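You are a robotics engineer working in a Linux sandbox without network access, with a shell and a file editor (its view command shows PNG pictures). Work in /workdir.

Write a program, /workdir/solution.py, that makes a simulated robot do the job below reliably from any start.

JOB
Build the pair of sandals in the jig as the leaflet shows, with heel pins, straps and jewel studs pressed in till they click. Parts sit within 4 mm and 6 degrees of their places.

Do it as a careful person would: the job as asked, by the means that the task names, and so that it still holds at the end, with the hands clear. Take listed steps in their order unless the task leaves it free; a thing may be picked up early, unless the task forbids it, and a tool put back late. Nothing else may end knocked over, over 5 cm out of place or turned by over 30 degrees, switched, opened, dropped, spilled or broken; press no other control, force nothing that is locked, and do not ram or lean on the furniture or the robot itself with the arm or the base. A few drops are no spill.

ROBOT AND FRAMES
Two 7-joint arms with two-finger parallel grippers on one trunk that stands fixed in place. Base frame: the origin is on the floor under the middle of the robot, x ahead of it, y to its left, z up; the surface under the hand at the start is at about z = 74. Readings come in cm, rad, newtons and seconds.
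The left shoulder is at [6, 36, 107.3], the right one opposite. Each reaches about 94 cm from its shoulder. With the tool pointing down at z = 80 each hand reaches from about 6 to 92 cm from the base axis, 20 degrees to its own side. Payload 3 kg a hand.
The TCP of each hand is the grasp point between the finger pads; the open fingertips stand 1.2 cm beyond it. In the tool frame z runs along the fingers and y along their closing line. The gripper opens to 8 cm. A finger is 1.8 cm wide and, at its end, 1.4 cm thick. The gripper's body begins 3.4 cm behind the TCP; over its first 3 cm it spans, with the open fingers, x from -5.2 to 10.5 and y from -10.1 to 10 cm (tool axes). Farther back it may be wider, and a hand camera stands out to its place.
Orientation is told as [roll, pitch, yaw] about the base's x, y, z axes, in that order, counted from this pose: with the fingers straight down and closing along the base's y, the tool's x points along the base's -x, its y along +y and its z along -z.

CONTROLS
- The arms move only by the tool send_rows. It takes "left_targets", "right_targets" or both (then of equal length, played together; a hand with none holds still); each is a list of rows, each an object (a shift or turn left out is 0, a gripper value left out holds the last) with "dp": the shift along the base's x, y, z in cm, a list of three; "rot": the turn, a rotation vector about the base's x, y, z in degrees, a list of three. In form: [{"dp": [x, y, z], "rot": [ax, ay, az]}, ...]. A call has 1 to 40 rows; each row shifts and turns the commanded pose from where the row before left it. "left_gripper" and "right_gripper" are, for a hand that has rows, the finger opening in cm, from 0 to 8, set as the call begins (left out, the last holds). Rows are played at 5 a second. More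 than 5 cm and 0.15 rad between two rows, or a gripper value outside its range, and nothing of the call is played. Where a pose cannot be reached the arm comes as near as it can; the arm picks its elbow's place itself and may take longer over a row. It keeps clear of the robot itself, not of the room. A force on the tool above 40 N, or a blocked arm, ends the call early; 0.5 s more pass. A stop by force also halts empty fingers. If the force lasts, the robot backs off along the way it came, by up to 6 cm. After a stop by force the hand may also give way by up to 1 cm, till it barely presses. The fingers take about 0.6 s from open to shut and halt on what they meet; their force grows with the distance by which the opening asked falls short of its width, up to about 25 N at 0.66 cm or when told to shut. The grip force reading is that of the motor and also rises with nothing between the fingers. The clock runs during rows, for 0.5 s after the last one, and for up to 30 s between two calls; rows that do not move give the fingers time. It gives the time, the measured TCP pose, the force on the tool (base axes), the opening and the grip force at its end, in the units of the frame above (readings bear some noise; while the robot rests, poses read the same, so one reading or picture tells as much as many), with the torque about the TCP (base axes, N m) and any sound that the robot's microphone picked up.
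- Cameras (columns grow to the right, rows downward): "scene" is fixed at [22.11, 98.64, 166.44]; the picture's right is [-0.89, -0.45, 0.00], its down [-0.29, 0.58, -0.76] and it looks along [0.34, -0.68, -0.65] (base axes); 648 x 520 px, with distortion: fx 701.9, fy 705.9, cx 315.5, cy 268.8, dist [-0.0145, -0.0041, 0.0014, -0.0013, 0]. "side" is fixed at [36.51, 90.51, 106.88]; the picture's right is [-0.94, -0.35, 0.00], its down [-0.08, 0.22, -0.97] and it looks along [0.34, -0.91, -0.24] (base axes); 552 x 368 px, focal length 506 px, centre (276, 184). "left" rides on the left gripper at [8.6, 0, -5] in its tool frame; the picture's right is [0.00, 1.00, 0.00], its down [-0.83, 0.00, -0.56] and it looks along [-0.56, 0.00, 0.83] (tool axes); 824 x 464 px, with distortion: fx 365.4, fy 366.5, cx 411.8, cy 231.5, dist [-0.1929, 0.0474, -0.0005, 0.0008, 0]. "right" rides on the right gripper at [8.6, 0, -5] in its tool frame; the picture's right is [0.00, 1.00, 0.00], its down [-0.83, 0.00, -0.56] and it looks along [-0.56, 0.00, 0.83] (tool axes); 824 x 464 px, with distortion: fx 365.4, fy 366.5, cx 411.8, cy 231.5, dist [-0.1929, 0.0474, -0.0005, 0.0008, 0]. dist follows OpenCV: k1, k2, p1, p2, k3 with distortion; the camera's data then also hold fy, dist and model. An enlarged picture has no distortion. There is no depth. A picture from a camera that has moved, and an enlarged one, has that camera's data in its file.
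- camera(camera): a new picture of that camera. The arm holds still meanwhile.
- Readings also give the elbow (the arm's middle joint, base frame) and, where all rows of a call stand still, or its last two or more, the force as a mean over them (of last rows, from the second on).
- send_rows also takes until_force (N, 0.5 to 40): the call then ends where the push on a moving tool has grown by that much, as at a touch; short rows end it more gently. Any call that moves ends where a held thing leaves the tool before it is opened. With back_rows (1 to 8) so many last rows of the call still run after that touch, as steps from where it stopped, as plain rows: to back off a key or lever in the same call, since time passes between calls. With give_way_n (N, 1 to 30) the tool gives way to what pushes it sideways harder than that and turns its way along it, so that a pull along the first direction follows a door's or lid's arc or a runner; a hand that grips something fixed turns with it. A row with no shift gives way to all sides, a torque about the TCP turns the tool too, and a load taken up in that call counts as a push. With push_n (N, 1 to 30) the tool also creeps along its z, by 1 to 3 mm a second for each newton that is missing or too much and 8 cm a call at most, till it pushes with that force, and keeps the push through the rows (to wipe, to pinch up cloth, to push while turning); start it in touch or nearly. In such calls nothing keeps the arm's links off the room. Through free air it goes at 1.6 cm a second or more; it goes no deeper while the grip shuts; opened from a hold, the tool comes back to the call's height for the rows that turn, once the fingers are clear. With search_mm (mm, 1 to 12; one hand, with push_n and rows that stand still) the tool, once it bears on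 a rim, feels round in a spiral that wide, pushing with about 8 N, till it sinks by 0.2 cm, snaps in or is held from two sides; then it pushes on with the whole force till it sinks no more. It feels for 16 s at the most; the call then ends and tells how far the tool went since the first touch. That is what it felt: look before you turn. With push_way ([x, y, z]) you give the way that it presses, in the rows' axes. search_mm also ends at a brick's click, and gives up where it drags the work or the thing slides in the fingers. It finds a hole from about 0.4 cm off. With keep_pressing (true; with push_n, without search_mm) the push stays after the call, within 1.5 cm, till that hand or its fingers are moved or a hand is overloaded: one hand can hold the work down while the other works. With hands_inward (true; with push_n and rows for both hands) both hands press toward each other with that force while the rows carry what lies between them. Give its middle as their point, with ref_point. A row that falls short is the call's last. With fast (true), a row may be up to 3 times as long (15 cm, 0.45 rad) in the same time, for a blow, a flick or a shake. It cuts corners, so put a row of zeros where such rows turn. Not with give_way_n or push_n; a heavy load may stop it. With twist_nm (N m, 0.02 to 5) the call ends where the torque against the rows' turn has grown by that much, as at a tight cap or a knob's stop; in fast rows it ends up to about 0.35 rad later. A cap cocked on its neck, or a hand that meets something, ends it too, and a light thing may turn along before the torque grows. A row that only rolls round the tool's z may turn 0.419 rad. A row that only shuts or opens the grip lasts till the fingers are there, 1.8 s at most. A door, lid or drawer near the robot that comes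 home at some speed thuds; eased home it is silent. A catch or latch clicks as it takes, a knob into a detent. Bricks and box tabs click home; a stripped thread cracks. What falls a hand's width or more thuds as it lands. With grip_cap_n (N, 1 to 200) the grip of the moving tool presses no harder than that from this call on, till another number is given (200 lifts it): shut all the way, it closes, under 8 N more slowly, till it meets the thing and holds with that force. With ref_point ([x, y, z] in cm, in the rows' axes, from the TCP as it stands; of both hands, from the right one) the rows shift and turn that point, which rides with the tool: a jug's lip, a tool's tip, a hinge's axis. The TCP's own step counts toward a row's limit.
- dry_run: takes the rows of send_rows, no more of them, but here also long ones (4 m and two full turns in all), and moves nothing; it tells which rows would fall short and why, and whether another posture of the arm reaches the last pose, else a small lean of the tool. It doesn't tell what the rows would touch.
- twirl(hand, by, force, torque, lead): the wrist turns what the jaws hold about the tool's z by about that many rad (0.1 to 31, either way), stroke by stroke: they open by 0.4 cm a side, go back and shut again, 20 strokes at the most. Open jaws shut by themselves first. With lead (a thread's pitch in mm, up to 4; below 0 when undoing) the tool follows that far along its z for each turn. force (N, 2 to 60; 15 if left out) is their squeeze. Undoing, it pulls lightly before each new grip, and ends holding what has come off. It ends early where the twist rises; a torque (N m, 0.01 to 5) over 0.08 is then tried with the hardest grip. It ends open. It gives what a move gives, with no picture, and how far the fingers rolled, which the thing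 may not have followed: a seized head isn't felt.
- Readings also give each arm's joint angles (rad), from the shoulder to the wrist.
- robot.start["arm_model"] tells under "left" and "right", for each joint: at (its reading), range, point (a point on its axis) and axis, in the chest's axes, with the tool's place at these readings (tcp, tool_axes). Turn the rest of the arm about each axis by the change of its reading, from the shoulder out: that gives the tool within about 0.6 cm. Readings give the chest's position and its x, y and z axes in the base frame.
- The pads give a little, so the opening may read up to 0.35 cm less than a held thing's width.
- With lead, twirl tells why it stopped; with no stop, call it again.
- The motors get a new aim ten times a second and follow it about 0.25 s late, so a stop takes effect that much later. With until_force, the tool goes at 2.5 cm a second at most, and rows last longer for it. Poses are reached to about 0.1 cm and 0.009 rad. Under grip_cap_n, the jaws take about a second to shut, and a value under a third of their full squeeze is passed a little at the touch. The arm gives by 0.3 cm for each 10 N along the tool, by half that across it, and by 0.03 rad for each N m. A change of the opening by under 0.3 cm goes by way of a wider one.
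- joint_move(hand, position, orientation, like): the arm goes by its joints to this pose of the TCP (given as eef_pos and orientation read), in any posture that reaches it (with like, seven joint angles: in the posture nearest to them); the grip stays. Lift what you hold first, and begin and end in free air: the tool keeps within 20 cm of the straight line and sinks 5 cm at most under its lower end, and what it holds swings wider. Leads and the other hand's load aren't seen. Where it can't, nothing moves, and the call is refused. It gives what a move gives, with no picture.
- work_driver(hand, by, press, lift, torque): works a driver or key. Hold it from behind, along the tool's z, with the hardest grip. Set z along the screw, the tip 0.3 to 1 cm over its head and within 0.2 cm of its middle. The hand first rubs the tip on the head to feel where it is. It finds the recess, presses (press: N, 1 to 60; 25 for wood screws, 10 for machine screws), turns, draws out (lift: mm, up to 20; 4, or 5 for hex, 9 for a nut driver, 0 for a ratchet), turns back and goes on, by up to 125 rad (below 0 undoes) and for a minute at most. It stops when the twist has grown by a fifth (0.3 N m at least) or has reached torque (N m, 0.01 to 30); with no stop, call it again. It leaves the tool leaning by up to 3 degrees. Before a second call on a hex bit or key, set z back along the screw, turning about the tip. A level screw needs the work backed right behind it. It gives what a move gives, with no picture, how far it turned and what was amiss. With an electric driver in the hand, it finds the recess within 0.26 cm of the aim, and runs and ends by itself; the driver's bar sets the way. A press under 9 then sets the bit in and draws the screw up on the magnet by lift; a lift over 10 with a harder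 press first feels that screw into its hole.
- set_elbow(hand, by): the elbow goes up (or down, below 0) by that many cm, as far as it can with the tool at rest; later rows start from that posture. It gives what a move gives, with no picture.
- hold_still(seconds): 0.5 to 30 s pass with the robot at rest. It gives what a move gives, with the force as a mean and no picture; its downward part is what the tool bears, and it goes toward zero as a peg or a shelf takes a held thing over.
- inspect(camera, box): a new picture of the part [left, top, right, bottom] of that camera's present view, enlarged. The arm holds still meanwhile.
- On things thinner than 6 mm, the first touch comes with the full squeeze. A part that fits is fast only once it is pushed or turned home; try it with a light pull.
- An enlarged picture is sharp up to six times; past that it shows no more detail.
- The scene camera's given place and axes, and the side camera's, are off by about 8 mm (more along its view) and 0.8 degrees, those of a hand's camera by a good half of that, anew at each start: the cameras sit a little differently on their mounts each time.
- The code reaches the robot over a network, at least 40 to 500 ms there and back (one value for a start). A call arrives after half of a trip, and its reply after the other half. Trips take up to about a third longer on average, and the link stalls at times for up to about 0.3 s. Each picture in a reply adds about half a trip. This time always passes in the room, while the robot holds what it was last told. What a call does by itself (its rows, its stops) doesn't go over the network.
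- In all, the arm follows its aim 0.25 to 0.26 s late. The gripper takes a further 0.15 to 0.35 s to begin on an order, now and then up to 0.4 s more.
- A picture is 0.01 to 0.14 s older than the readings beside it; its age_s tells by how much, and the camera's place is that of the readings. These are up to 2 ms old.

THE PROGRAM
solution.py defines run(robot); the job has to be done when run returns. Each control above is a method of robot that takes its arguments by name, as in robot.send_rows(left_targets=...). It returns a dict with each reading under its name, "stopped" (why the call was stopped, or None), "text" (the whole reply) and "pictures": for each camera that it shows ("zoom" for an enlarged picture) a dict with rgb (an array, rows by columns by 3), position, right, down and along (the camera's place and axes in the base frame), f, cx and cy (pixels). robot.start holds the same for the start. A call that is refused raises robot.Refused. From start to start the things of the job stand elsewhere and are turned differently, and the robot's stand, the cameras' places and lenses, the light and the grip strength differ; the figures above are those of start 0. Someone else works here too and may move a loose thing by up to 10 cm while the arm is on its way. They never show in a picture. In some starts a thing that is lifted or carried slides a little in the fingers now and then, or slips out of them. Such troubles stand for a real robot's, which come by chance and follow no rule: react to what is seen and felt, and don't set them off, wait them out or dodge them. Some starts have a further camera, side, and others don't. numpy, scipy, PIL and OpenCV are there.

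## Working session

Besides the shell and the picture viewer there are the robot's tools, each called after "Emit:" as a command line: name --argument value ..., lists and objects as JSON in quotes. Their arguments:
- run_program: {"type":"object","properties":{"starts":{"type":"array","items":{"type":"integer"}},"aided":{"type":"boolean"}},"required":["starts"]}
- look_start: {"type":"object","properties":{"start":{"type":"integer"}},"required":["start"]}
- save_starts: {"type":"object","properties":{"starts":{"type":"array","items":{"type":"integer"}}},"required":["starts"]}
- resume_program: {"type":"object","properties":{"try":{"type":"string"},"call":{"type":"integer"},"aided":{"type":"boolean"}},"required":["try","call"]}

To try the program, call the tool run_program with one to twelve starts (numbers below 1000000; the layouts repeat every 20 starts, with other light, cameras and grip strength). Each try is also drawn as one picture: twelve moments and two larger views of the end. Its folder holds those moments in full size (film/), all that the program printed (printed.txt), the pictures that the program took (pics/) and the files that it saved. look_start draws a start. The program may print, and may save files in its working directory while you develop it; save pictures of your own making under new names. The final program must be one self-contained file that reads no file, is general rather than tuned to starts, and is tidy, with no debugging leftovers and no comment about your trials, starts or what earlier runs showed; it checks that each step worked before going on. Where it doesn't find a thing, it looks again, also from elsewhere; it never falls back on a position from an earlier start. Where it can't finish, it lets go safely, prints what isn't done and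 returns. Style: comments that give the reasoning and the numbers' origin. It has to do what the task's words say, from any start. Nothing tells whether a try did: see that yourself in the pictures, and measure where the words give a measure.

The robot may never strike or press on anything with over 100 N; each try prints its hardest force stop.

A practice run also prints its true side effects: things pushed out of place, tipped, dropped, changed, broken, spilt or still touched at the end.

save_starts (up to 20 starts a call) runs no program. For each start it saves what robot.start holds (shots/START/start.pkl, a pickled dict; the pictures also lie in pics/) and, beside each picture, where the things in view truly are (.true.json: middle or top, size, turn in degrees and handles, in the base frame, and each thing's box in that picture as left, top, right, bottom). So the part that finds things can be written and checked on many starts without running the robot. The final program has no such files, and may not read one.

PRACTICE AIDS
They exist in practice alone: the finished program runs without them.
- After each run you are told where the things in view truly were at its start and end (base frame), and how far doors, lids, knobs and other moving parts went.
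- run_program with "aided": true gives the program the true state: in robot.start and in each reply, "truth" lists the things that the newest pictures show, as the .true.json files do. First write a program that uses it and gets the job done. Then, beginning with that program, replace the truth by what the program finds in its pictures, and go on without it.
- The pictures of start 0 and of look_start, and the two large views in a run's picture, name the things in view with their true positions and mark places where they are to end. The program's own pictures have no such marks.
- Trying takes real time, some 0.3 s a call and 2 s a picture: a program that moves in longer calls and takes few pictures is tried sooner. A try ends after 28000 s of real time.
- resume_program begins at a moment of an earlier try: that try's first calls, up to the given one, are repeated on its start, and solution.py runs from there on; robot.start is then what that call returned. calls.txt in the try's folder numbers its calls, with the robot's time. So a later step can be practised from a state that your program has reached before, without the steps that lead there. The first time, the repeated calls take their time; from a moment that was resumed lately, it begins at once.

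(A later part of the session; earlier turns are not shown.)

```bash
cd /workdir; ls; wc -l src/*.py; cat devcfg.json; cat tools/x_dev.py
```

```text
devcfg.json
pics
runs
safe_solution.py
shots
solution.py
src
src_bak1
src_bak2
src_bak3
src_bak4_drag
src_bak5
src_bak6
src_bak7
src_bak8
src_bak9
start0
tools
view
   210 src/a_base.py
   176 src/b_models.py
   340 src/c_vision.py
   436 src/d_search.py
   381 src/e_arm.py
   503 src/f_plan.py
   219 src/g_cell.py
   365 src/h_work.py
   284 src/i_job.py
  2914 total
{"setbacks":12,"verbose":1,"fits":1,"seconds":5400,"disturb":{"140":[12,"left",0,0,2.7],"141":[14,"right",0,0,-2.7],"142":[16,"left",0,0,-3],"144":[18,"right",0,0,3],"148":[12,"right",0.7,0,0],"149":[18,"left",-0.7,0,0],"150":[14,"left",0,0.8,0]}}
# ======================= development wrapper (never in the final file)
import os as _os, json as _json, pickle as _pk, time as _time, traceback as _tb
try:
    import threadpoolctl as _tp; _tp.threadpool_limits(1)
except Exception: pass
cv2.setNumThreads(1)
np.set_printoptions(precision=2, suppress=True, linewidth=200)
_CFG = {}
class _D: calls = 0; t = 0; f = None; nview = 0; t0 = _time.time(); job = None
def _log(*a):
    _D.f.write('%4d %4.0f %4.0f ' % (_D.calls, _D.t, _time.time() - _D.t0) + ' '.join(str(x) for x in a) + '\n'); _D.f.flush()
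def _eul(M): return np.r_[M[:3, 3], Rotation.from_matrix(M[:3, :3]).as_euler('xyz', degrees=True)].round(2)
def _six(M): return np.r_[M[:3, 3], np.degrees(Rotation.from_matrix(M[:3, :3]).as_rotvec())].round(2)
class _Robot:
    def __init__(s, r): s._r = r; s.start = r.start; s.Refused = r.Refused
    def __getattr__(s, n):
        f = getattr(s._r, n)
        def g(**k):
            _D.calls += 1
            try: r = f(**k)
            except s._r.Refused as e: _log('   REFUSED', n, e); raise
            _D.t = r.get('time_s', _D.t)
            extra = {a: b for a, b in r.items() if a not in s._known and not a.startswith(('left', 'right')) and n != 'dry_run'}
            if n == 'send_rows':
                h = 'left' if 'left_targets' in k else 'right'
                if r['stopped'] or extra or any(x in k for x in ('until_force', 'push_n')) or _CFG.get('verbose'):
                    _log('      rows', h, len(k[h + '_targets']), {a: b for a, b in k.items() if 'targets' not in a}, 'stop:', r['stopped'] and r['stopped'].replace("; the commanded pose now lies on the row's line, as far along as the tool got", '').replace('the force on the tool changed by as much as was asked', 'TOUCH'), 'F', r[h + '_wrist_force'], 'op', r[h + '_opening'], {a: b for a, b in extra.items() if not a.startswith('stopped in')}, (r['text'].split('time_s')[0][-300:].strip(), r[h + '_eef_pos']) if 'push_n' in k else '')
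            if n == 'dry_run' and 'every row' not in r['text']: _log('      dry', r['text'])
            if r.get('truth'): s.truth = r['truth']
            return r
        return g
    _known = {'stops so far', 'stopped', 'text', 'time_s', 'chest position', 'chest axes', 'truth', 'pictures'}
def _vid(v):
    if not hasattr(v, 'file'):
        _D.nview += 1; v.file = _os.path.abspath('v%03d.pkl' % _D.nview)
    if not _os.path.exists(v.file):
        d = dict(v.__dict__, levels={}, bins=None, votes=None); d['rgb'] = cv2.imencode('.png', v.rgb, [cv2.IMWRITE_PNG_COMPRESSION, 1])[1]; d['valid'] = np.packbits(v.valid)
        _pk.dump(d, open(v.file, 'wb'))
    return v.file
def _vload(f, cache={}):
    if f not in cache:
        v = View.__new__(View); v.__dict__.update(_pk.load(open(f, 'rb'))); v.rgb = cv2.imdecode(v.rgb, 1); v.bins = None
        v.valid = np.unpackbits(v.valid)[:v.rgb.size // 3].reshape(v.rgb.shape[:2]); cache[f] = v
    return cache[f]
def _pd(p): return dict({k: v for k, v in p.__dict__.items() if k != 'shape'}, views=[_vid(v) for v in p.views])
def _pl(d):
    p = Part(d['name'], d['at']); p.__dict__.update(d); p.views = [_vload(f) for f in d['views']]; return p
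def _save(j):
    ix = j.bench.parts.index
    d = dict(calls=_D.calls, start=j.link.robot.start, readings={k: v for k, v in j.link.readings.items() if k != 'pictures'}, leaf=j.bench.clutter[-1], parts=[_pd(p) for p in j.bench.parts],
             phantoms=[_pd(p) for p in j.bench.phantoms], job={k: v for k, v in j.__dict__.items() if k not in ('link', 'bench', 'arms', 'seats', 'mishaps')},
             arms=[dict(base=a.base, mount=a.mount, cast=a.cast, shots=a.shots, camera=a.camera, load=a.load and (ix(a.load.part),) + tuple(a.load[1:])) for a in j.arms],
             seats=[dict({k: v for k, v in s.__dict__.items() if k not in ('step', 'support', 'nominal', 'earlier', 'usual')}, part=s.part and ix(s.part)) for s in j.seats])
    st = _os.path.abspath('start.pkl')
    if not _os.path.exists(st): _pk.dump(d['start'], open(st, 'wb'))
    d['start'] = st; _pk.dump(d, open('ck%04d.pkl' % _D.calls, 'wb'))
def _load(robot, f):
    d = _pk.load(open(f, 'rb')); robot.start = _pk.load(open(d['start'], 'rb'))
    global find_bench
    keep, find_bench = find_bench, lambda *a: pose()
    j = Job(robot); find_bench = keep
    j.link.readings = d['readings']; j.bench.put_up(d['leaf']); j.__dict__.update(d['job'])
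    j.bench.parts = [_pl(p) for p in d['parts']]; j.bench.phantoms = [_pl(p) for p in d['phantoms']]
    for a, x in zip(j.arms, d['arms']):
        a.__dict__.update(x); a.load = x['load'] and Load(j.bench.parts[x['load'][0]], *x['load'][1:])
    for s, x in zip(j.seats, d['seats']):
        s.__dict__.update(x); s.part = None if x['part'] is None else j.bench.parts[x['part']]
    _D.calls = d['calls']; return j
def _hd(h): return '%s w%.1f/%.1f th%d lean%d yaw%d c%.1f' % (h.arm.hand[0], h.width, h.opening, angle(h.grip[:3, 2], -Z), angle(h.tool[:3, 2], -Z), _eul(h.tool @ pose(rotation=TOOL_DOWN))[5], h.cost)
def _wrap(cls, name, before=None, after=None):
    f = getattr(cls, name)
    def g(self, *a, **k):
        c = before(self, *a, **k) if before else None
        r = f(self, *a, **k)
        if after: after(self, r, c, *a, **k)
        return r
    setattr(cls, name, g)
class _Stop(Exception): pass
def _disturb(j):
    k = _os.getcwd().split('start')[-1]; d = _CFG.get('disturb', {}).get(k)
    if not d or getattr(_D, 'disturbed', 0) or sum(s.part is not None for s in j.seats) < d[0] or any(a.load for a in j.arms): return
    _D.disturbed = 1; sd = j.sandal(d[1]); pv = np.array([15, sd[0].nominal[1, 3], 0])
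    M = pose(pv + (d[2], d[3], 0)) @ pose(rotation=turn(Z, d[4])) @ pose(-pv)
    noms, ats = [s.nominal for s in sd], [s.part.at for s in sd]; _log('DISTURB', d); j.free_hands()
    for s in sd: s.nominal = M @ s.nominal
    try: j.put_back(sd)
    finally:
        for s, n, a in zip(sd, noms, ats): s.nominal, s.part.at = n, a
        sd[4].part.examined, sd[4].part.score = True, 0.9
def _ck(j):
    _save(j); _disturb(j)
    if sum(s.part is not None for s in j.seats) >= _CFG.get('seats', 99) or _D.setbacks >= _CFG.get('setbacks', 99) or _time.time() - _D.t0 > _CFG.get('seconds', 1e9): raise _Stop
def _items(name, items):
    _pk.dump(items, open('o%04d_%s.pkl' % (_D.calls, name), 'wb'))
def _install():
    _D.setbacks = 0
    global print
    _p = print
    def print(*a):
        _log('##', *a); _D.setbacks += a[0].startswith('Setback')
        if not a[0].startswith('Done'): _p(_D.calls, *a)
    _wrap(Job, 'put_right', _ck)
    _wrap(Arm, 'look', None, lambda s, r, c, *a, **k: (setattr(_D, 'last', (getattr(_D, 'last', []) + [r])[-4:]), s.mount[0, 3] and _vid(r)))
    _wrap(Cell, 'calibrate', None, lambda s, r, c, v: _log('calibrated', [_vid(x)[-8:-4] for x in v][::21], [(_six(a.base), _six(a.mount), (a.camera - CAMERA)[:3, 3]) for a in s.arms], 'leaf', s.bench.clutter[-1][0, :, 1].mean().round(1)))
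    _wrap(Bench, 'search', lambda s, *a: len(s.parts), lambda s, r, c, v, lo, hi: _log('search', lo, hi, [_vid(x)[-8:-4] for x in v][-4:], ''.join('\n          + %s %s %.2f' % (p.name, _eul(p.at), p.score) for p in s.parts[c:]), 'missing', s.missing(), [(p.name, p.centre().round(), round(p.score, 2)) for p in r[:4]]))
    def ex(s, r, c, p):
        _log('examined', c, '->', p.name, _eul(p.at), '%.2f' % p.score, p in s.bench.parts, [_vid(v)[-8:-4] for v in _D.last[-3:]]); _items('examine', ([_vid(v) for v in p.views], [(p.name, p.at)]))
    _wrap(Cell, 'examine', lambda s, p: '%s %s %.2f' % (p.name, _eul(p.at), p.score), ex)
    _wrap(Job, 'carry_out', lambda s, p, pl, seat: _log('PLAN', p.name, _eul(p.at), '->', seat, '%.1f' % pl.cost, _hd(pl.pick), '|', _hd(pl.put), '' if pl.meeting is None else 'HANDOVER %s' % _eul(pl.meeting)))
    def cf(s, r, c, p, arm):
        _log('   confirm', (_six(p.at @ inverse(c))[3:]), (p.at - c)[:3, 3]); _items('confirm', ([_vid(_D.last[-1])], [(p.name, p.at)]))
    _wrap(Worker, 'confirm', lambda s, p, arm: p.at.copy(), cf)
    _wrap(Worker, 'close_on', None, lambda s, r, c, p, h, t: _log('   closed', h.arm.read('opening'), 'of %.2f' % h.width, 'grip', h.arm.read('gripper_force'), 'off', _six(inverse(t) @ h.arm.tool())))
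    def ml(s, r, c, arm, views, *a):
        _log('   load %.2f' % r, (arm.load.at - c)[:3, 3], _six(arm.load.at @ inverse(c))[3:], [_vid(v)[-8:-4] for v in views]); _items('load', ([_vid(v) for v in views], [(arm.load.part.name, arm.tool() @ arm.load.at)]))
    _wrap(Worker, 'measure_load', lambda s, arm, v, *a: arm.load.at.copy(), ml)
    def mb(s, r, c, seat, arm):
        sp = seat.support and seat.support.part
        _log('   support', _eul(sp.at) if sp else _six(seat.jig), 'part', _eul(arm.load.part.at)); _items('both', ([_vid(v) for v in r], [(arm.load.part.name, arm.load.part.at)] + ([(sp.name, sp.at)] if sp else [('jig', seat.jig)])))
    _wrap(Worker, 'measure_both', None, mb)
    _wrap(Worker, 'let_go', lambda s, arm, o: _log('   let go at', _eul(arm.tool() @ arm.load.at)))
    def ins(s, r, c, seat, p):
        _log('   seat', np.round(seat.error(p), 2), _eul(p.at), 'wanted', _eul(seat.pose())); _items('seat', ([_vid(v) for v in p.views], [(p.name, p.at)]))
    _wrap(Worker, 'inspect_seat', None, ins)
    _wrap(Worker, 'shove', lambda s, p, sh: _log('SHOVE', p.name, _eul(p.at), sh.arm.hand, 'c%.1f' % sh.cost, sh.travel.round(1), sh.opening, 'lean %d' % angle(sh.start[:3, 2], -Z), _eul(sh.start)))
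    _wrap(Worker, 'rake', lambda s, p, k: _log('RAKE', p.name, _eul(p.at), k.rake.name, 'c%.1f' % k.cost, k.travel.round(1), _hd(k.plan.pick), '|', _hd(k.plan.put)))
    _wrap(Worker, 'put_back', lambda s, sd: _log('PUT BACK', sd[4], _eul(sd[4].part.at)))
    _wrap(Arm, 'unwind', lambda s, g: _log('UNWIND', s.hand, s.read('joint angles'), bool(s.load)), lambda s, r, c, g: _log('   unwound', s.read('joint angles'), _six(inverse(g) @ s.tool()), s.link.readings['stopped']))
    _wrap(Cell, 'turn_aside', lambda s, a, g: _log('TURN ASIDE', a.hand, _eul(a.tool()), _eul(g)))
    _wrap(Job, 'take_note', lambda s, t: isinstance(t, ValueError) and _log(_tb.format_exc()))
    _wrap(Worker, 'press', None, lambda s, r, c, *a: _log('   pressed', s.link.clicks))
    if _CFG.get('verbose'):
        _wrap(Arm, 'follow', None, lambda s, r, c, path, *a, **k: path and _log('         arrival', _six(inverse(path[-1]) @ s.tool())))
    global fit
    _fit = fit
    if _CFG.get('fits'):
        def fit(shape, *a, **k):
            r = _fit(shape, *a, **k)
            who = __import__('sys')._getframe(1).f_code.co_name
            if who not in ('judge', 'find_leaflet'): _log('         fit' if who != 'look_over' else '   final', who, '%.2f %.2f' % r[1:], _eul(r[0]) if who == 'look_over' else '')
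            return r
_real_run = run
def run(robot):
    _CFG.update(_json.load(open('/workdir/devcfg.json'))); _D.f = open('log.txt', 'w'); _install(); robot = _Robot(robot)
    try:
        if _CFG.get('resume'):
            j = _load(robot, _CFG['resume'])
            if _CFG.get('code'): exec(open(_CFG['code']).read(), dict(globals(), j=j, robot=robot)); return
            j.work(); j.leave()
        else: _real_run(robot)
    except _Stop: _log('stopped by config')
    except Exception: _log(_tb.format_exc()); print('CRASH', _tb.format_exc()[-600:])
    _log('end, cpu %.0f' % _time.process_time(), 'rss', __import__('resource').getrusage(0).ru_maxrss // 1000)
```

```bash
cd /workdir; cat src/h_work.py
```

```text
# ---------------------------------------------------------------- handling a part

JIG_SHAPE = Shape(JIG + STEEL, step=0.15)
HOVER = 1.6     # cm between a part and its support while the two are measured


def between_pads(part, tool, width):
    """Whether a part reaches at least 0.2 cm in between the pads; by less than that it slips out."""
    x, y, z = apply(inverse(tool), part.points()).T
    return ((np.abs(x) < 0.9) & (np.abs(y) < width / 2 + 0.3) & (z < FINGERTIP - 0.2)).any()


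class Shifted(Trouble):
    def __init__(self, seat):
        super().__init__(f"the {seat} doesn't lie as it did")
        self.seat = seat


class Worker(Cell):
    """Picks parts up, passes them on, lays them aside, seats them and presses them home."""

    def __init__(self, robot):
        super().__init__(robot)
        self.seats = []
        for step, side in itertools.product(STEPS, HANDS):
            self.seats.append(Seat(step, side, self.seats))

    def table_holds(self, part, grips, ground, arm, among=None, lifts=(0, 0.1, 0.25)):
        """For each grip, the best way for an arm to lay a part on the table; what it then takes to seat it counts too."""
        usual, result = square_grips(part.name), {}
        seats = [seat.usual_holds(self.bench.bare, self.arms) for seat in self.seats if seat.name == part.name and not seat.part]
        numbers = np.unique([number for puts in seats for _, number in puts]).astype(int)
        for cost, at in table_spots(part, ground, arm.hand):
            holds = grips.holds(at, ground, [arm], lifts, among)
            picks = usual.holds(at, ground, self.arms, among=numbers) if holds and len(numbers) else {}
            onward = min([plan.cost for puts in seats for plan in usual.plans(picks, puts)] + [7])
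            for key, hold in holds.items():
                total = hold.cost + cost + 0.6 * onward
                if key not in result or total < result[key].cost:
                    result[key] = hold._replace(cost=total)
        return result

    def pick(self, part, hold):
        arm = hold.arm
        self.go(arm, shifted(hold.tool @ pose(-RUN_IN * Z), 3 * Z), hold.opening)
        tool = self.confirm(part, arm) @ hold.tool
        self.close_on(part, hold, tool)
        if arm.follow([shifted(arm.tool(), 2.2 * Z)], 0.5, until_force=15) and arm.tool()[2, 3] < tool[2, 3] + 1.5:
            self.let_go(arm, hold.opening)
            raise Trouble(f"the {part.name} is caught on something")
        view = arm.look(apply(arm.tool() @ arm.load.at, part.shape.hull))
        score = self.measure_load(arm, [view], inverse(hold.square) @ hold.grip)
        if score < 0.35 or not between_pads(part, shifted(arm.tool(), 0.15 * arm.tool()[:3, 2]), hold.width):
            arm.feel(tool, TOUCH)
            self.let_go(arm, hold.opening)
            raise Trouble(f"the {part.name} isn't in the hand as it should be")

    def confirm(self, part, arm):
        """Checks from just above it that a part still lies as it did; returns the small shift in its reading."""
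        view = arm.look(apply(part.at, part.shape.hull))
        blockers = self.bench.blockers(self.resting(part), part.centre())
        _, score, visible = fit(part.shape, part.at, [view], NARROWING[2:], slack(0.08, 1.5), blockers)
        reading = self.bench.read_again(part, part.views[:3] + [view])
        new = twin(part.shape, reading.at, part.at)
        if (score < 0.45 and visible > 0.4) or apart(part.shape, part.at, new) > 0.4:
            raise Trouble(f"the {part.name} doesn't lie as it did")
        change, part.at = new @ inverse(part.at), new
        return change

    def close_on(self, part, hold, tool):
        """Brings the open fingers round a part and shuts them. They may touch what it lies on."""
        arm = hold.arm
        arm.move([tool @ pose(-RUN_IN * Z)], 1.5)
        if arm.feel(tool, TOUCH):
            short = max(apply(inverse(arm.tool()), tool[:3, 3])[2], 0)
            tool = tool @ pose(-(short + 0.03) * Z)
            if short > 0.4 or not between_pads(part, tool, hold.width):
                self.rise(arm, RUN_IN - short)
                raise Trouble(f"the hand met something on its way to the {part.name}")
        arm.settle(tool)
        skew = angle(hold.grip[:3, 1], hold.square[:3, 1])        # a skewed part gets narrower if it turns square
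        if skew > 0.1:      # and it springs away from a sudden squeeze
            arm.follow([], opening=0, rest=8, grip_cap_n=5)
            arm.follow([], rest=3, grip_cap_n=200)
        else:
            arm.follow([], opening=0, rest=3)
        least = hold.width - 0.45 - skew / 25 * (hold.width > 1)
        if not least < arm.read("opening") < hold.width + 0.3 + skew / 100:
            arm.follow([], opening=max(hold.opening, arm.read("opening") + 0.5), rest=3)
            self.rise(arm, RUN_IN)
            raise Trouble(f"the fingers didn't close on the {part.name} as they should")
        arm.load = Load(part, inverse(arm.tool()) @ part.at, arm.read("opening") + 0.1)

    def let_go(self, arm, opening):
        """Opens the fingers and takes them away; the part stays where the hand had it."""
        part = arm.load.part
        part.at, part.checks, arm.load = arm.tool() @ arm.load.at, 0, None
        part.doubt()
        arm.follow([], opening=max(opening, arm.read("opening") + 0.5), rest=3)
        self.rise(arm, RUN_IN)

    def measure_load(self, arm, views, square=pose()):
        """Finds how a part really sits in the hand, and tells how much of its outline bears that out.

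        If it isn't as expected it has turned square to the pads, slid along them or turned about the closing line.
        """
        part, tool = arm.load.part, arm.tool()
        blockers = self.bench.blockers(self.resting(), tool[:3, 3]) + [a.triangles() for a in self.arms]
        starts = [pose()] + [blend(pose(), square, 0.5), square] * (not np.allclose(square, pose()))
        slips = [pose(rotation=turn(Y, degrees)) for degrees in (7, -7, 15, -15, 30, -30)]
        slips += [pose(shift) for shift in (0.8 * Z, 0.8 * X, -0.8 * X, -0.8 * Z)]
        known, best = slack((0.4, 0.15, 0.4), (4, 10, 4), tool[:3, :3]), None
        for number, slip in enumerate(starts + slips, 1):
            found = fit(part.shape, tool @ slip @ arm.load.at, views, NARROWING[1:], known, blockers, tool[:3, 3])
            if best is None or found[1] > best[1] + 0.05:
                best = found
            if best[1] > SEEN and number >= len(starts):
                break
        if best[1] > 0.35:
            part.at = twin(part.shape, best[0], tool @ arm.load.at)
            arm.load = arm.load._replace(at=inverse(tool) @ part.at)
        return best[1]

    def where_to_lay(self, arm):
        """The tool's pose, but for its height, for laying the held part on the bare table.

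        If no stance suits the grip, or the hand has failed to get there, it goes down as it hangs; at the last, where it is.
        """
        load, ground = arm.load, self.ground()
        grips = Grips(load.part.shape, [(inverse(load.at), load.width, 0, inverse(load.at))])
        holds = self.table_holds(load.part, grips, ground, arm, lifts=(0, 0.1, 0.25, 0.5, 1, 2))
        if holds and load.attempts < 2:
            return min(holds.values(), key=lambda hold: hold.cost).tool
        tools = np.array([pose((x, y * SIDE[arm.hand], 8), arm.tool()[:3, :3]) for x, y in STRIP])
        points = placed(tools, apply(load.at, load.part.shape.points))
        faults = ground.at(points, SPARE).max(axis=1) + (points[..., 0].min(axis=1) < TABLE_EDGE + 2)
        return tools[(faults + np.isinf(arm.solve(tools, ground)[1])).argmin()] if load.attempts < 4 else arm.tool()

    def lay_down(self, arm, at=None):
        """Lowers the held part till it touches, or till the fingers all but do, and lets go."""
        arm.follow([], rest=2)      # shows whether the part is still there
        part, ground = arm.load.part, self.ground()
        tool = self.where_to_lay(arm) if at is None else at @ inverse(arm.load.at)
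        arm.load = arm.load._replace(attempts=arm.load.attempts + 1)
        opening, points = min(arm.load.width + 2 * GAP, 8), apply(tool @ arm.load.at, part.shape.points)
        room = headroom(ground, tool[None], opening)[0] - 0.15      # the arm may end that much too low
        tool = shifted(tool, -Z * min((points[:, 2] - ground.at(points, 0)).min(), room))
        self.go(arm, shifted(tool, 2 * Z))
        arm.feel(tool, 3)
        self.let_go(arm, opening)
        level = settled(part.name, part.at, self.ground(part))
        part.at, part.laid = part.at if level is None else level, part.laid + 1

    def shove(self, part, shove):
        """Shoves a part along with a fingertip; where it ends is only roughly known."""
        arm, way = shove.arm, unit(shove.travel)
        self.go(arm, shifted(shove.start, 3 * Z), shove.opening)
        part.doubt()
        if arm.feel(shove.start, TOUCH) and arm.misses(shove.start) > 0.4:
            self.rise(arm, 1)
            raise Trouble(f"the hand met something on its way to the {part.name}")
        start = arm.tool()
        arm.follow([shifted(start, shove.travel + 0.05 * Z)], 0.3, until_force=8)
        part.at = shifted(part.at, way * max((arm.tool() - start)[:3, 3] @ way - 1, 0))
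        arm.move([shifted(arm.tool(), 0.2 * Z - 0.5 * way), shifted(arm.tool(), 4 * Z - 0.5 * way)], 1)

    def fetch(self, part, plan):
        """Brings a part into the hand that is to put it down."""
        try:
            self.pick(part, plan.pick)
        finally:
            part.doubt()
        if plan.meeting is not None:
            self.pass_on(plan)

    def rake(self, part, stroke):
        """Draws a part nearer with a sole or footbed, and puts that back the way it came."""
        rake, plan, arm, home = stroke.rake, stroke.plan, stroke.plan.put.arm, stroke.rake.at
        self.fetch(rake, plan)
        start = plan.put.tool @ inverse(plan.put.grip)
        self.go(arm, shifted(start, 4 * Z) @ inverse(arm.load.at))
        if self.measure_load(arm, [arm.look()]) < 0.35:
            raise Trouble(f"the {rake.name} isn't in the hand as it should be")
        part.doubt()
        arm.feel(start @ inverse(arm.load.at), TOUCH)
        first = arm.tool()
        arm.follow([shifted(first, stroke.travel)], 0.3, until_force=8)
        part.at = shifted(part.at, 0.6 * (arm.tool() - first)[:3, 3] * (1, 1, 0))       # the toe starts some 4 cm behind it
        arm.move([shifted(arm.tool(), 5 * Z - unit(stroke.travel))], 1)
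        if plan.meeting is not None:
            self.pass_on(plan._replace(pick=plan.put, put=plan.pick))
        self.lay_down(plan.pick.arm, home)

    def pass_on(self, plan):
        """One hand holds the part out, and the other takes it."""
        giver, taker, part = plan.pick.arm, plan.put.arm, plan.pick.arm.load.part
        self.park(taker)
        self.go(giver, twin(part.shape, plan.meeting, plan.meeting @ plan.pick.grip @ giver.load.at) @ inverse(giver.load.at))
        take = plan.meeting @ plan.put.grip
        self.approach(taker, take @ pose(-6 * Z), plan.put.opening)
        try:
            hull = apply(giver.tool() @ giver.load.at, part.shape.hull)
            if self.measure_load(giver, [arm.look(hull) for arm in self.arms]) < 0.4:
                raise Trouble(f"the {part.name} isn't in the hand as it should be")
            self.close_on(part, plan.put, twin(part.shape, part.at, plan.meeting) @ plan.put.grip)
        except Trouble:
            taker.move([take @ pose(-14 * Z)], 2)
            raise
        giver.load = None
        giver.follow([], opening=plan.pick.width + 2 * GAP, rest=3)
        giver.move([giver.tool() @ pose(-3 * Z)], 1)
        giver.move([giver.tool() @ pose(-9 * Z)])
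        self.park(giver)
        if self.measure_load(taker, [taker.look(apply(part.at, part.shape.hull))]) < 0.35:
            raise Trouble(f"the {part.name} isn't in the hand as it should be")

    def approach(self, arm, goal, opening):
        """Goes to a pose close to the other hand, the last stretch along the fingers."""
        path = arm.route(goal @ pose(-9 * Z), self.ground(), self.other(arm).tool())
        if not path:
            raise Trouble(f"there is no clear way for the {arm.hand} hand")
        arm.move(path + [goal], opening=opening)

    def aim(self, seat, hold, height):
        """The tool's pose that has the held part so high over its seat."""
        load = hold.arm.load
        return shifted(twin(load.part.shape, seat.pose(), hold.tool @ load.at), height * Z) @ inverse(load.at)

    def least_height(self, seat, hold):
        """How near to its seat the hand can bring a part, as it now holds it, and still open."""
        tool, load = self.aim(seat, hold, 0), hold.arm.load
        if not hold.arm.may_reach(tool[None])[0]:
            raise Trouble(f"the {hold.arm.hand} arm can't reach the seat as it holds the {load.part.name}")
        room = min(headroom(self.ground(), tool[None], opening)[0] for opening in (load.width, hold.opening))
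        if -room > seat.step.lifts[-1] + 0.16:
            raise Trouble(f"the fingers would be in the way of the {load.part.name}")
        return max(seat.step.lifts[0], -room - 0.04)

    def surroundings(self, seat):
        """The support's edges within 5 cm of a seat."""
        edges = apply(seat.support.part.at, seat.support.part.shape.edge) if seat.support else JIG_SHAPE.edge
        return edges[np.linalg.norm(edges - seat.nominal[:3, 3], axis=1) < 5]

    def watch(self, arm, seat, part):
        """Has the other hand's camera look at a part and its seat, crosswise to this hand's own camera."""
        wanted = np.r_[apply(part.at, part.shape.edge[::1 + len(part.shape.edge) // 300]), self.surroundings(seat)[::2] + 0.05 * Z]
        blockers = self.bench.blockers(self.resting(part), part.centre()) + [arm.triangles()]
        self.take_vantage(self.other(arm), wanted, blockers, [(arm.tool() @ CAMERA)[:3, 3]], (32, 40), (45, 57, 68), (1, 1, 0))

    def measure_both(self, seat, arm):
        """Measures a part and its support in the same two pictures, so that the cameras' errors cancel."""
        part, support = arm.load.part, seat.support.part if seat.support else None
        part.at = arm.tool() @ arm.load.at
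        focus = np.r_[apply(part.at, part.shape.hull), self.surroundings(seat)]
        views = [a.look(focus, 0.7) for a in self.arms]
        if self.measure_load(arm, views) < 0.4:
            raise Trouble(f"the {part.name} isn't in the hand as it should be")
        blockers = self.bench.blockers(self.resting(support), seat.nominal[:3, 3]) + [a.triangles() for a in self.arms]
        blockers.append(part.triangles())
        if support:
            at, score, _ = fit(support.shape, support.at, views, NARROWING[2:], slack(0.12, (0.3, 0.3, 1.5)), blockers,
                               seat.nominal[:3, 3])
            if score < 0.35:
                raise Shifted(seat.support)
            support.at = at
        else:
            seat.jig = fit(JIG_SHAPE, pose(), views, NARROWING[3:], slack(0.06, 0.05), blockers[1:], seat.nominal[:3, 3])[0]
        return views

    def insert(self, seat, hold):
        """Lines the held part up over its seat and lowers it in.

        Once it is in its holes it is never drawn back: it would lift what it sticks in.
        """
        arm, part, step = hold.arm, hold.arm.load.part, seat.step
        self.least_height(seat, hold)
        self.go(arm, self.aim(seat, hold, step.entry + HOVER))
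        part.at, self.link.clicks = arm.tool() @ arm.load.at, 0
        self.watch(arm, seat, part)
        stuck = None
        for _ in range(5):
            try:
                self.measure_both(seat, arm)
            except Shifted:
                if stuck is not None:       # the support has come up with it
                    arm.feel(stuck, TOUCH)
                    self.let_go(arm, hold.opening)
                raise
            lift = self.least_height(seat, hold)
            above, ready = (self.aim(seat, hold, step.entry + height) for height in (HOVER, 0.3))
            if arm.misses(above) > 0.5:
                arm.move([above], 1)
                continue
            arm.move([ready], 0.5, until_force=TOUCH)
            arm.settle(ready)
            arm.follow([self.aim(seat, hold, lift - 0.04)], 0.12, until_force=TOUCH)
            if (arm.tool() @ arm.load.at - seat.pose())[2, 3] < max(lift + 0.2, step.entry - step.guide):
                return self.let_go(arm, hold.opening)
            stuck = arm.tool()
            arm.move([above], 0.6)
        raise Trouble(f"the {part.name} won't go in")

    def put_back(self, sandal):
        """Takes a pinned sandal by the sole's heel end, lifts it over the jig's rails and stops, and sets it in its nest."""
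        sole, footbed = sandal[2], sandal[4]
        change, grips = footbed.part.at @ inverse(footbed.nominal), square_grips(sole.name)
        for seat in sandal:
            seat.part.at = change @ seat.nominal
        ground, across = self.ground(*(seat.part for seat in sandal[:6])), np.nonzero(grips.widths > 5.5)[0]
        plans = grips.plans(*(grips.holds(at, ground, self.arms, among=across, upright=3) for at in (sole.part.at, sole.nominal)))
        _, pick, put, _ = min(plans, key=lambda plan: plan.cost)
        arm, above = pick.arm, shifted(put.tool, 1.2 * Z)
        footbed.part.doubt()
        self.go(arm, shifted(pick.tool @ pose(-RUN_IN * Z), 3 * Z), pick.opening)
        self.close_on(sole.part, pick, pick.tool)
        arm.load = None         # whatever happens, it is let go here
        try:
            arm.follow([shifted(pick.tool, 1.2 * Z), above], 0.3, until_force=15)
            arm.settle(above)
            arm.feel(shifted(put.tool, -0.1 * Z), TOUCH)
            for seat in sandal:
                seat.part.at = seat.nominal
        finally:
            arm.follow([], opening=pick.opening, rest=3)
        self.rise(arm, RUN_IN)

    def inspect_seat(self, seat, part):
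        """Reads a part in its seat anew, as both cameras see it."""
        views = [arm.look(apply(part.at, part.shape.hull), 1.5) for arm in self.arms]
        blockers = self.bench.blockers(self.resting(part), part.centre()) + [arm.triangles() for arm in self.arms]
        place = twin(part.shape, seat.pose(), part.at)
        at, score, _ = max((fit(part.shape, start, views, NARROWING[1:], slack(0.3, 3), blockers)
                            for start in (place, blend(place, part.at, 0.5), part.at)), key=lambda found: found[1])
        if score < 0.45 or painted(part.shape, at, views, blockers) < 0.35:
            raise Trouble(f"the {part.name} isn't in its place")
        part.at, part.views = twin(part.shape, at, place), views

    def press(self, arm, seat, part, forces):
        """Presses on a part's middle with the shut fingers, harder by steps till it clicks.

        A footbed has 0.2 cm of play at the toe, so a strap's tabs may pass its slots and stand on the sole beside the next
        ones. Rubbed to both sides, the strap takes the footbed along till they drop in.
        """
        crown = part.shape.skin[np.hypot(*part.shape.skin[:, :2].T) < 0.6, 2].max()
        top, ground = apply(part.at, crown * Z), self.ground(part)
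        home = np.r_[top[:2], seat.nominal[2, 3] + crown + FINGERTIP]
        tools = np.array([pose(home, turn(Z, heading) @ TOOL_DOWN) for heading in range(-165, 181, 15)])
        joints, strain = arm.solve(tools, ground)
        cost = strain + 0.3 * np.abs(joints - arm.read("joint angles")).max(axis=1)
        cost += 10 * (headroom(ground, tools, 0, 0.3) < 0.1) + 10 * (hands_gap(tools, self.other(arm).tool()) < 2)
        tool = tools[cost.argmin()]
        above = shifted(tool, Z * (part.points()[:, 2].max() + FINGERTIP + 0.7 - home[2]))
        self.go(arm, shifted(above, 1.5 * Z), 0)
        arm.move([above], 1)
        arm.follow([shifted(tool, -0.3 * Z)], 0.2, until_force=TOUCH)
        for number, force in enumerate(forces):
            rub = (0.3, -0.3, 0.6, -0.6, 0) if number == 2 and seat.name.endswith("strap") else ()
            arm.follow([shifted(arm.tool(), aside * Y) for aside in rub], 0.12, rest=10, push_n=force)
            if self.link.clicks:
                break
        arm.move([shifted(arm.tool(), 4.5 * Z)], 1.5)
        arm.follow([], opening=8, rest=2)
        self.watch(arm, seat, part)
```

```bash
cd /workdir; cat src/i_job.py
```

```text
# ---------------------------------------------------------------- the order of the work

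# N, for 2 s each. A pin rubs with 10 N and clicks at about 20; with the arm's sideways drag, the last press
# stays under the robot's stop at 40 N.
PRESSES = (8, 15, 10, 15, 22, 22, 28)
MOVES, SETBACKS = 150, 15       # the job needs about 30 moves; it is given up after so many setbacks at one seat


def on_jig(part):
    """Whether a part lies on the jig, or so near that it would be in the way of the fingers."""
    x, y, _ = part.points().T
    return ((x > -5) & (x < 22) & (np.abs(y) < 11)).any()


def astray(sandal):
    """Whether a pinned sandal is out of its nest, and is yet to be put back; that is tried three times.

    It can hop onto the rails, which are 0.3 cm high, when a catch takes. The nest has 0.1 cm of play.
    """
    if len(sandal) < 6 or sandal[0].resets > 3:
        return False
    place, at = sandal[4].nominal, sandal[4].part.at
    x, y, z = (at - place)[:3, 3]
    return np.hypot(x, y) > 0.3 or z > 0.22 or np.degrees(np.linalg.norm(turn_between(place, at))) > 2.5


def distinct(options):
    """The cheapest of these options whose picks differ by more than 0.2 rad."""
    kept = []
    for option in sorted(options, key=lambda option: option[0]):
        pick, picks = option[1].pick, [plan.pick for _, plan, _ in kept]
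        if len(kept) < 5 and all(pick.arm is not p.arm or np.linalg.norm(turn_between(pick.tool, p.tool)) > 0.2 for p in picks):
            kept.append(option)
    return kept


class Job(Worker):
    """Fills the seats in the leaflet's order, and makes good what goes wrong on the way."""

    def begin(self):
        views = self.survey()
        self.calibrate(views)
        self.take_stock(views, *AREA)

    def open_seats(self):
        return [seat for seat in self.seats if not seat.part]

    def sandal(self, side):
        """A sandal's filled seats, in the leaflet's order."""
        return [seat for seat in self.seats if seat.side == side and seat.part]

    def work(self):
        """Makes one move after another; after a setback it first finds out how things stand."""
        setbacks = collections.Counter()
        for _ in range(MOVES):
            try:
                if not self.calibrated:
                    self.begin()
                self.put_right()
                if not self.open_seats():
                    return self.look_over()
                self.advance(self.open_seats()[0])
            except self.mishaps as trouble:
                print("Setback:", trouble)
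                setbacks[len(self.open_seats())] += 1
                if max(setbacks.values()) == SETBACKS:
                    return
                self.take_note(trouble)

    def take_note(self, trouble):
        """What falls may knock the top part off a stack, and what has shifted takes along what lies on it."""
        if isinstance(trouble, Dropped):
            arm, part = trouble.arm, trouble.arm.load.part
            part.at, part.checks, arm.load = arm.tool() @ arm.load.at, 0, None
            below = [seat for seat in self.seats if seat.is_next() and seat.name == part.name and seat.error(part)[0] < 1]
            if below:       # it may well have fallen into its seat
                part.at = twin(part.shape, below[0].pose(), part.at)
                part.doubt()
            else:
                self.bench.parts.remove(part)
                self.lost.append(part.centre())
            for side in HANDS:
                self.reopen(self.sandal(side)[-1:])
        if isinstance(trouble, Shifted):
            self.reopen([seat for seat in self.seats[self.seats.index(trouble.seat):] if seat.side == trouble.seat.side])

    def reopen(self, seats):
        """Has the parts in these seats looked at again; they count as loose unless a pin holds them together."""
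        for seat in seats:
            if seat.part:
                seat.part.doubt()
                if "pin" not in [filled.name for filled in self.sandal(seat.side)]:
                    seat.part.fitted, seat.part.checks, seat.part = False, 0, None

    def free_hands(self):
        for arm in sorted(self.arms, key=lambda arm: bool(arm.load)):
            if arm.overstretched():
                arm.follow([shifted(arm.tool(), Z * max(20 - arm.tool()[2, 3], 0))], 1, until_force=15)
                arm.unwind(shifted(arm.tool(), 4 * Z - 8 * X))
            if arm.load:
                self.lay_down(arm)
            else:
                self.rise(arm)

    def put_right(self):
        """Frees the hands, looks at whatever may no longer be where it was, and finishes what stands in a seat."""
        self.free_hands()
        for arm in self.arms:
            if arm.wound_up():
                self.park(arm)
        self.examine_unclear()
        self.find_lost()
        for sandal in filter(astray, map(self.sandal, HANDS)):
            sandal[0].resets += 1
            self.examine(sandal[4].part)
            if astray(sandal):
                self.put_back(sandal)
                self.examine_unclear()
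        for seat, part in itertools.product(self.seats, self.loose()):
            if seat.is_next() and not part.fitted and seat.takes(part) and part.checks < (5 if seat.name in SNAPS else 2):
                self.finish(seat, part, self.arms[HANDS.index(seat.side)])

    def advance(self, seat):
        """One move toward filling a seat."""
        parts = [part for part in self.loose() if part.name == seat.name]
        if not parts:
            self.bench.phantoms.clear()
            self.take_stock(self.survey(), *AREA)
            if seat.name not in [part.name for part in self.loose()]:
                raise Trouble(f"no {seat.name} is to be seen")
            return
        part = max(parts, key=lambda p: 100 * on_jig(p) + SIDE[seat.side] * p.centre()[1])
        in_the_way = [other for other in self.loose() if other is not part and on_jig(other)]
        if in_the_way:
            self.move_part(max(in_the_way, key=lambda p: p.points()[:, 2].max()))
        elif square_grips(seat.name).holds(seat.pose(), self.ground(*self.loose()), self.arms, seat.step.lifts):
            self.move_part(part, seat)
        else:       # what it is to sit on seems to be in its way
            raise Shifted(seat.support)

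    def move_part(self, part, seat=None, waiting=()):
        """Takes a part to its seat, or aside if there is none; or first takes away a part that is in its way."""
        if not part.examined and part.name in ("shank", "stud"):     # the overview shows too little of them
            return self.examine(part)
        neighbours = sorted((p for p in self.loose() if p is not part and p not in waiting),
                            key=lambda p: cKDTree(p.points()).query(part.points()[::5])[0].min())[:4]
        for other in neighbours:
            points = part.points()
            if (BARE_TABLE.bearing([other]).at(points, 0) > points[:, 2] + 0.5).mean() > 0.02:
                return self.move_part(other, None, (*waiting, part))
        if len(part.failures) > 2 and not part.laid and self.shove_free(part):
            return
        for skewed in (False, True):
            for _, plan, goal in distinct(self.options(part, seat, skewed)):
                if self.can_fetch(plan):
                    return self.carry_out(part, plan, goal)
            for without in [[other] for other in neighbours] + [neighbours]:
                if without and self.options(part, seat, skewed, without):
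                    return self.move_part(without[0], None, (*waiting, part))
        if not self.shove_free(part) and not self.rake_in(part):
            part.doubt()
            raise Trouble(f"the hands can't get at the {part.name}")

    def shove_free(self, part):
        """Shoves a part to where it is easier to pick up, and tells whether there was a way to."""
        for shove in shoves(part, self.ground(part), self.arms)[:8]:
            if self.within_reach(shove.arm, shove.start, shifted(shove.start, shove.travel)):
                part.failures.clear()
                self.shove(part, shove)
                return True
        return False

    def rake_in(self, part):
        """Draws a part nearer with a loose sole or footbed, and tells whether there was a way to."""
        rakes = [other for other in self.loose() if other is not part and other.name.endswith(("sole", "footbed"))]
        found = [stroke for rake in rakes for stroke in strokes(part, rake, self.ground(part, rake), self.arms)]
        for stroke in sorted(found, key=lambda stroke: stroke.cost)[:8]:
            if self.can_fetch(stroke.plan):
                self.rake(part, stroke)
                return True
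        return False

    def options(self, part, seat, skewed, without=()):
        """The ways to move a part: each one's cost, its plan, and the seat at which it ends, if it does.

        How a part will sit in a skewed grip isn't known beforehand, so with one it is only laid aside.
        """
        ground = self.ground(part, *without)
        grips = skewed_grips(part, ground, self.arms) if skewed else square_grips(part.name)
        picks = grips.holds(part.at, ground, self.arms)
        for key, hold in picks.items():
            repeats = sum(np.abs(hold.grip - grip).max() < 0.5 for grip in part.failures)
            picks[key] = hold._replace(cost=hold.cost + 1.5 * repeats)
        plans, puts = [], {}
        if seat and not skewed:
            puts = grips.holds(seat.pose(), ground, self.arms, seat.step.lifts, upright=3)
            plans = [(plan.cost, plan, seat) for plan in grips.plans(picks, puts)]
            if not puts:
                return []
        if min([plan[0] for plan in plans], default=np.inf) > 4:
            for arm in self.arms:
                among = np.array([hold.number for hold in grips.cheapest(picks, arm, 50)], int)
                aside = self.table_holds(part, grips, self.ground(*without), arm, among) if len(among) else {}
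                plans += [(plan.cost + 2 + 3 * part.laid, plan, None) for plan in grips.plans(picks, aside)]
                if puts and len(among):
                    plans += [(plan.cost + 2.5, plan, seat) for plan in grips.handovers(picks, puts, arm, self.other(arm), ground)]
        return plans

    def within_reach(self, arm, first, then):
        """Asks the robot whether an arm can go to one pose and on to another; its own choice of posture decides that."""
        ground = self.ground()
        self.park(self.other(arm))
        there, onward = (arm.any_route(goal, ground, self.other(arm).tool(), start)[0] for start, goal in ((None, first), (first, then)))
        return bool(there and onward) and arm.can_follow(there + onward)

    def can_fetch(self, plan):
        pick = plan.pick
        return self.within_reach(pick.arm, pick.tool, plan.put.tool if plan.meeting is None else plan.meeting @ pick.grip)

    def carry_out(self, part, plan, seat):
        part.failures.append(plan.pick.grip)        # struck out again if all goes well
        self.fetch(part, plan)
        if seat:
            self.insert(seat, plan.put)
            self.inspect_seat(seat, part)
            self.finish(seat, part, plan.put.arm)
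        else:
            self.lay_down(plan.put.arm)
        part.failures.pop()

    def finish(self, seat, part, arm):
        """Presses a part that stands in its seat home, if it has yet to click or isn't quite down, and checks it.

        A click between two moves may go unheard, so one that stays silent counts as fast after two full presses.
        """
        part.checks += 1
        part.doubt()
        if not seat.takes(part):
            raise Trouble(f"the {part.name} lies beside its place")
        if (seat.name in SNAPS and not self.link.clicks) or seat.error(part)[1] > 0.15:
            self.press(arm, seat, part, PRESSES if seat.name in SNAPS else PRESSES[:1])
            self.inspect_seat(seat, part)
        beside, above = seat.error(part)
        if beside > 0.35 or above > (0.35 if self.link.clicks else 0.2):        # a catch may take a little above the seat
            raise Trouble(f"the {part.name} isn't down in its place")
        if seat.name in SNAPS and not self.link.clicks and part.checks < 2:
            raise Trouble(f"the {part.name} didn't click")
        seat.part, part.fitted, part.examined, self.link.clicks = part, True, True, 0
        print("Done:", seat)

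    def look_over(self):
        """Measures the parts on top of each sandal once more, against the job's 0.4 cm and 6 degrees."""
        for side in HANDS:
            seats = self.sandal(side)[4:]
            views = self.look_round(np.vstack([seat.part.points() for seat in seats]), 2, 1, [seat.part for seat in seats])
            for seat in seats:
                part = seat.part
                blockers = self.bench.blockers(self.resting(part), part.centre())
                at, score, _ = fit(part.shape, part.at, views, NARROWING[1:], slack(0.3, 3), blockers)
                part.at, place = at if score > 0.4 else part.at, twin(part.shape, seat.nominal, at)
                if astray(self.sandal(side)):
                    raise Trouble(f"the {side} sandal is out of its nest")
                off = np.linalg.norm(apply(at, part.shape.centre) - apply(place, part.shape.centre))
                if score < 0.4 or off > 0.4 or np.degrees(np.linalg.norm(turn_between(place, at))) > 6:
                    print(f"Not sure: the {seat} looks out of its place")

    def leave(self):
        """Lays down what is still held, takes both hands clear, and tells what isn't done."""
        for step in [self.free_hands] * 5 + [functools.partial(self.park, arm) for arm in self.arms * 2]:
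            try:
                step()
            except self.mishaps as trouble:
                print("Setback:", trouble)
                self.take_note(trouble)
        for seat in self.open_seats():
            print("Not done:", seat)


def run(robot):
    job = Job(robot)
    job.work()
    job.leave()
```

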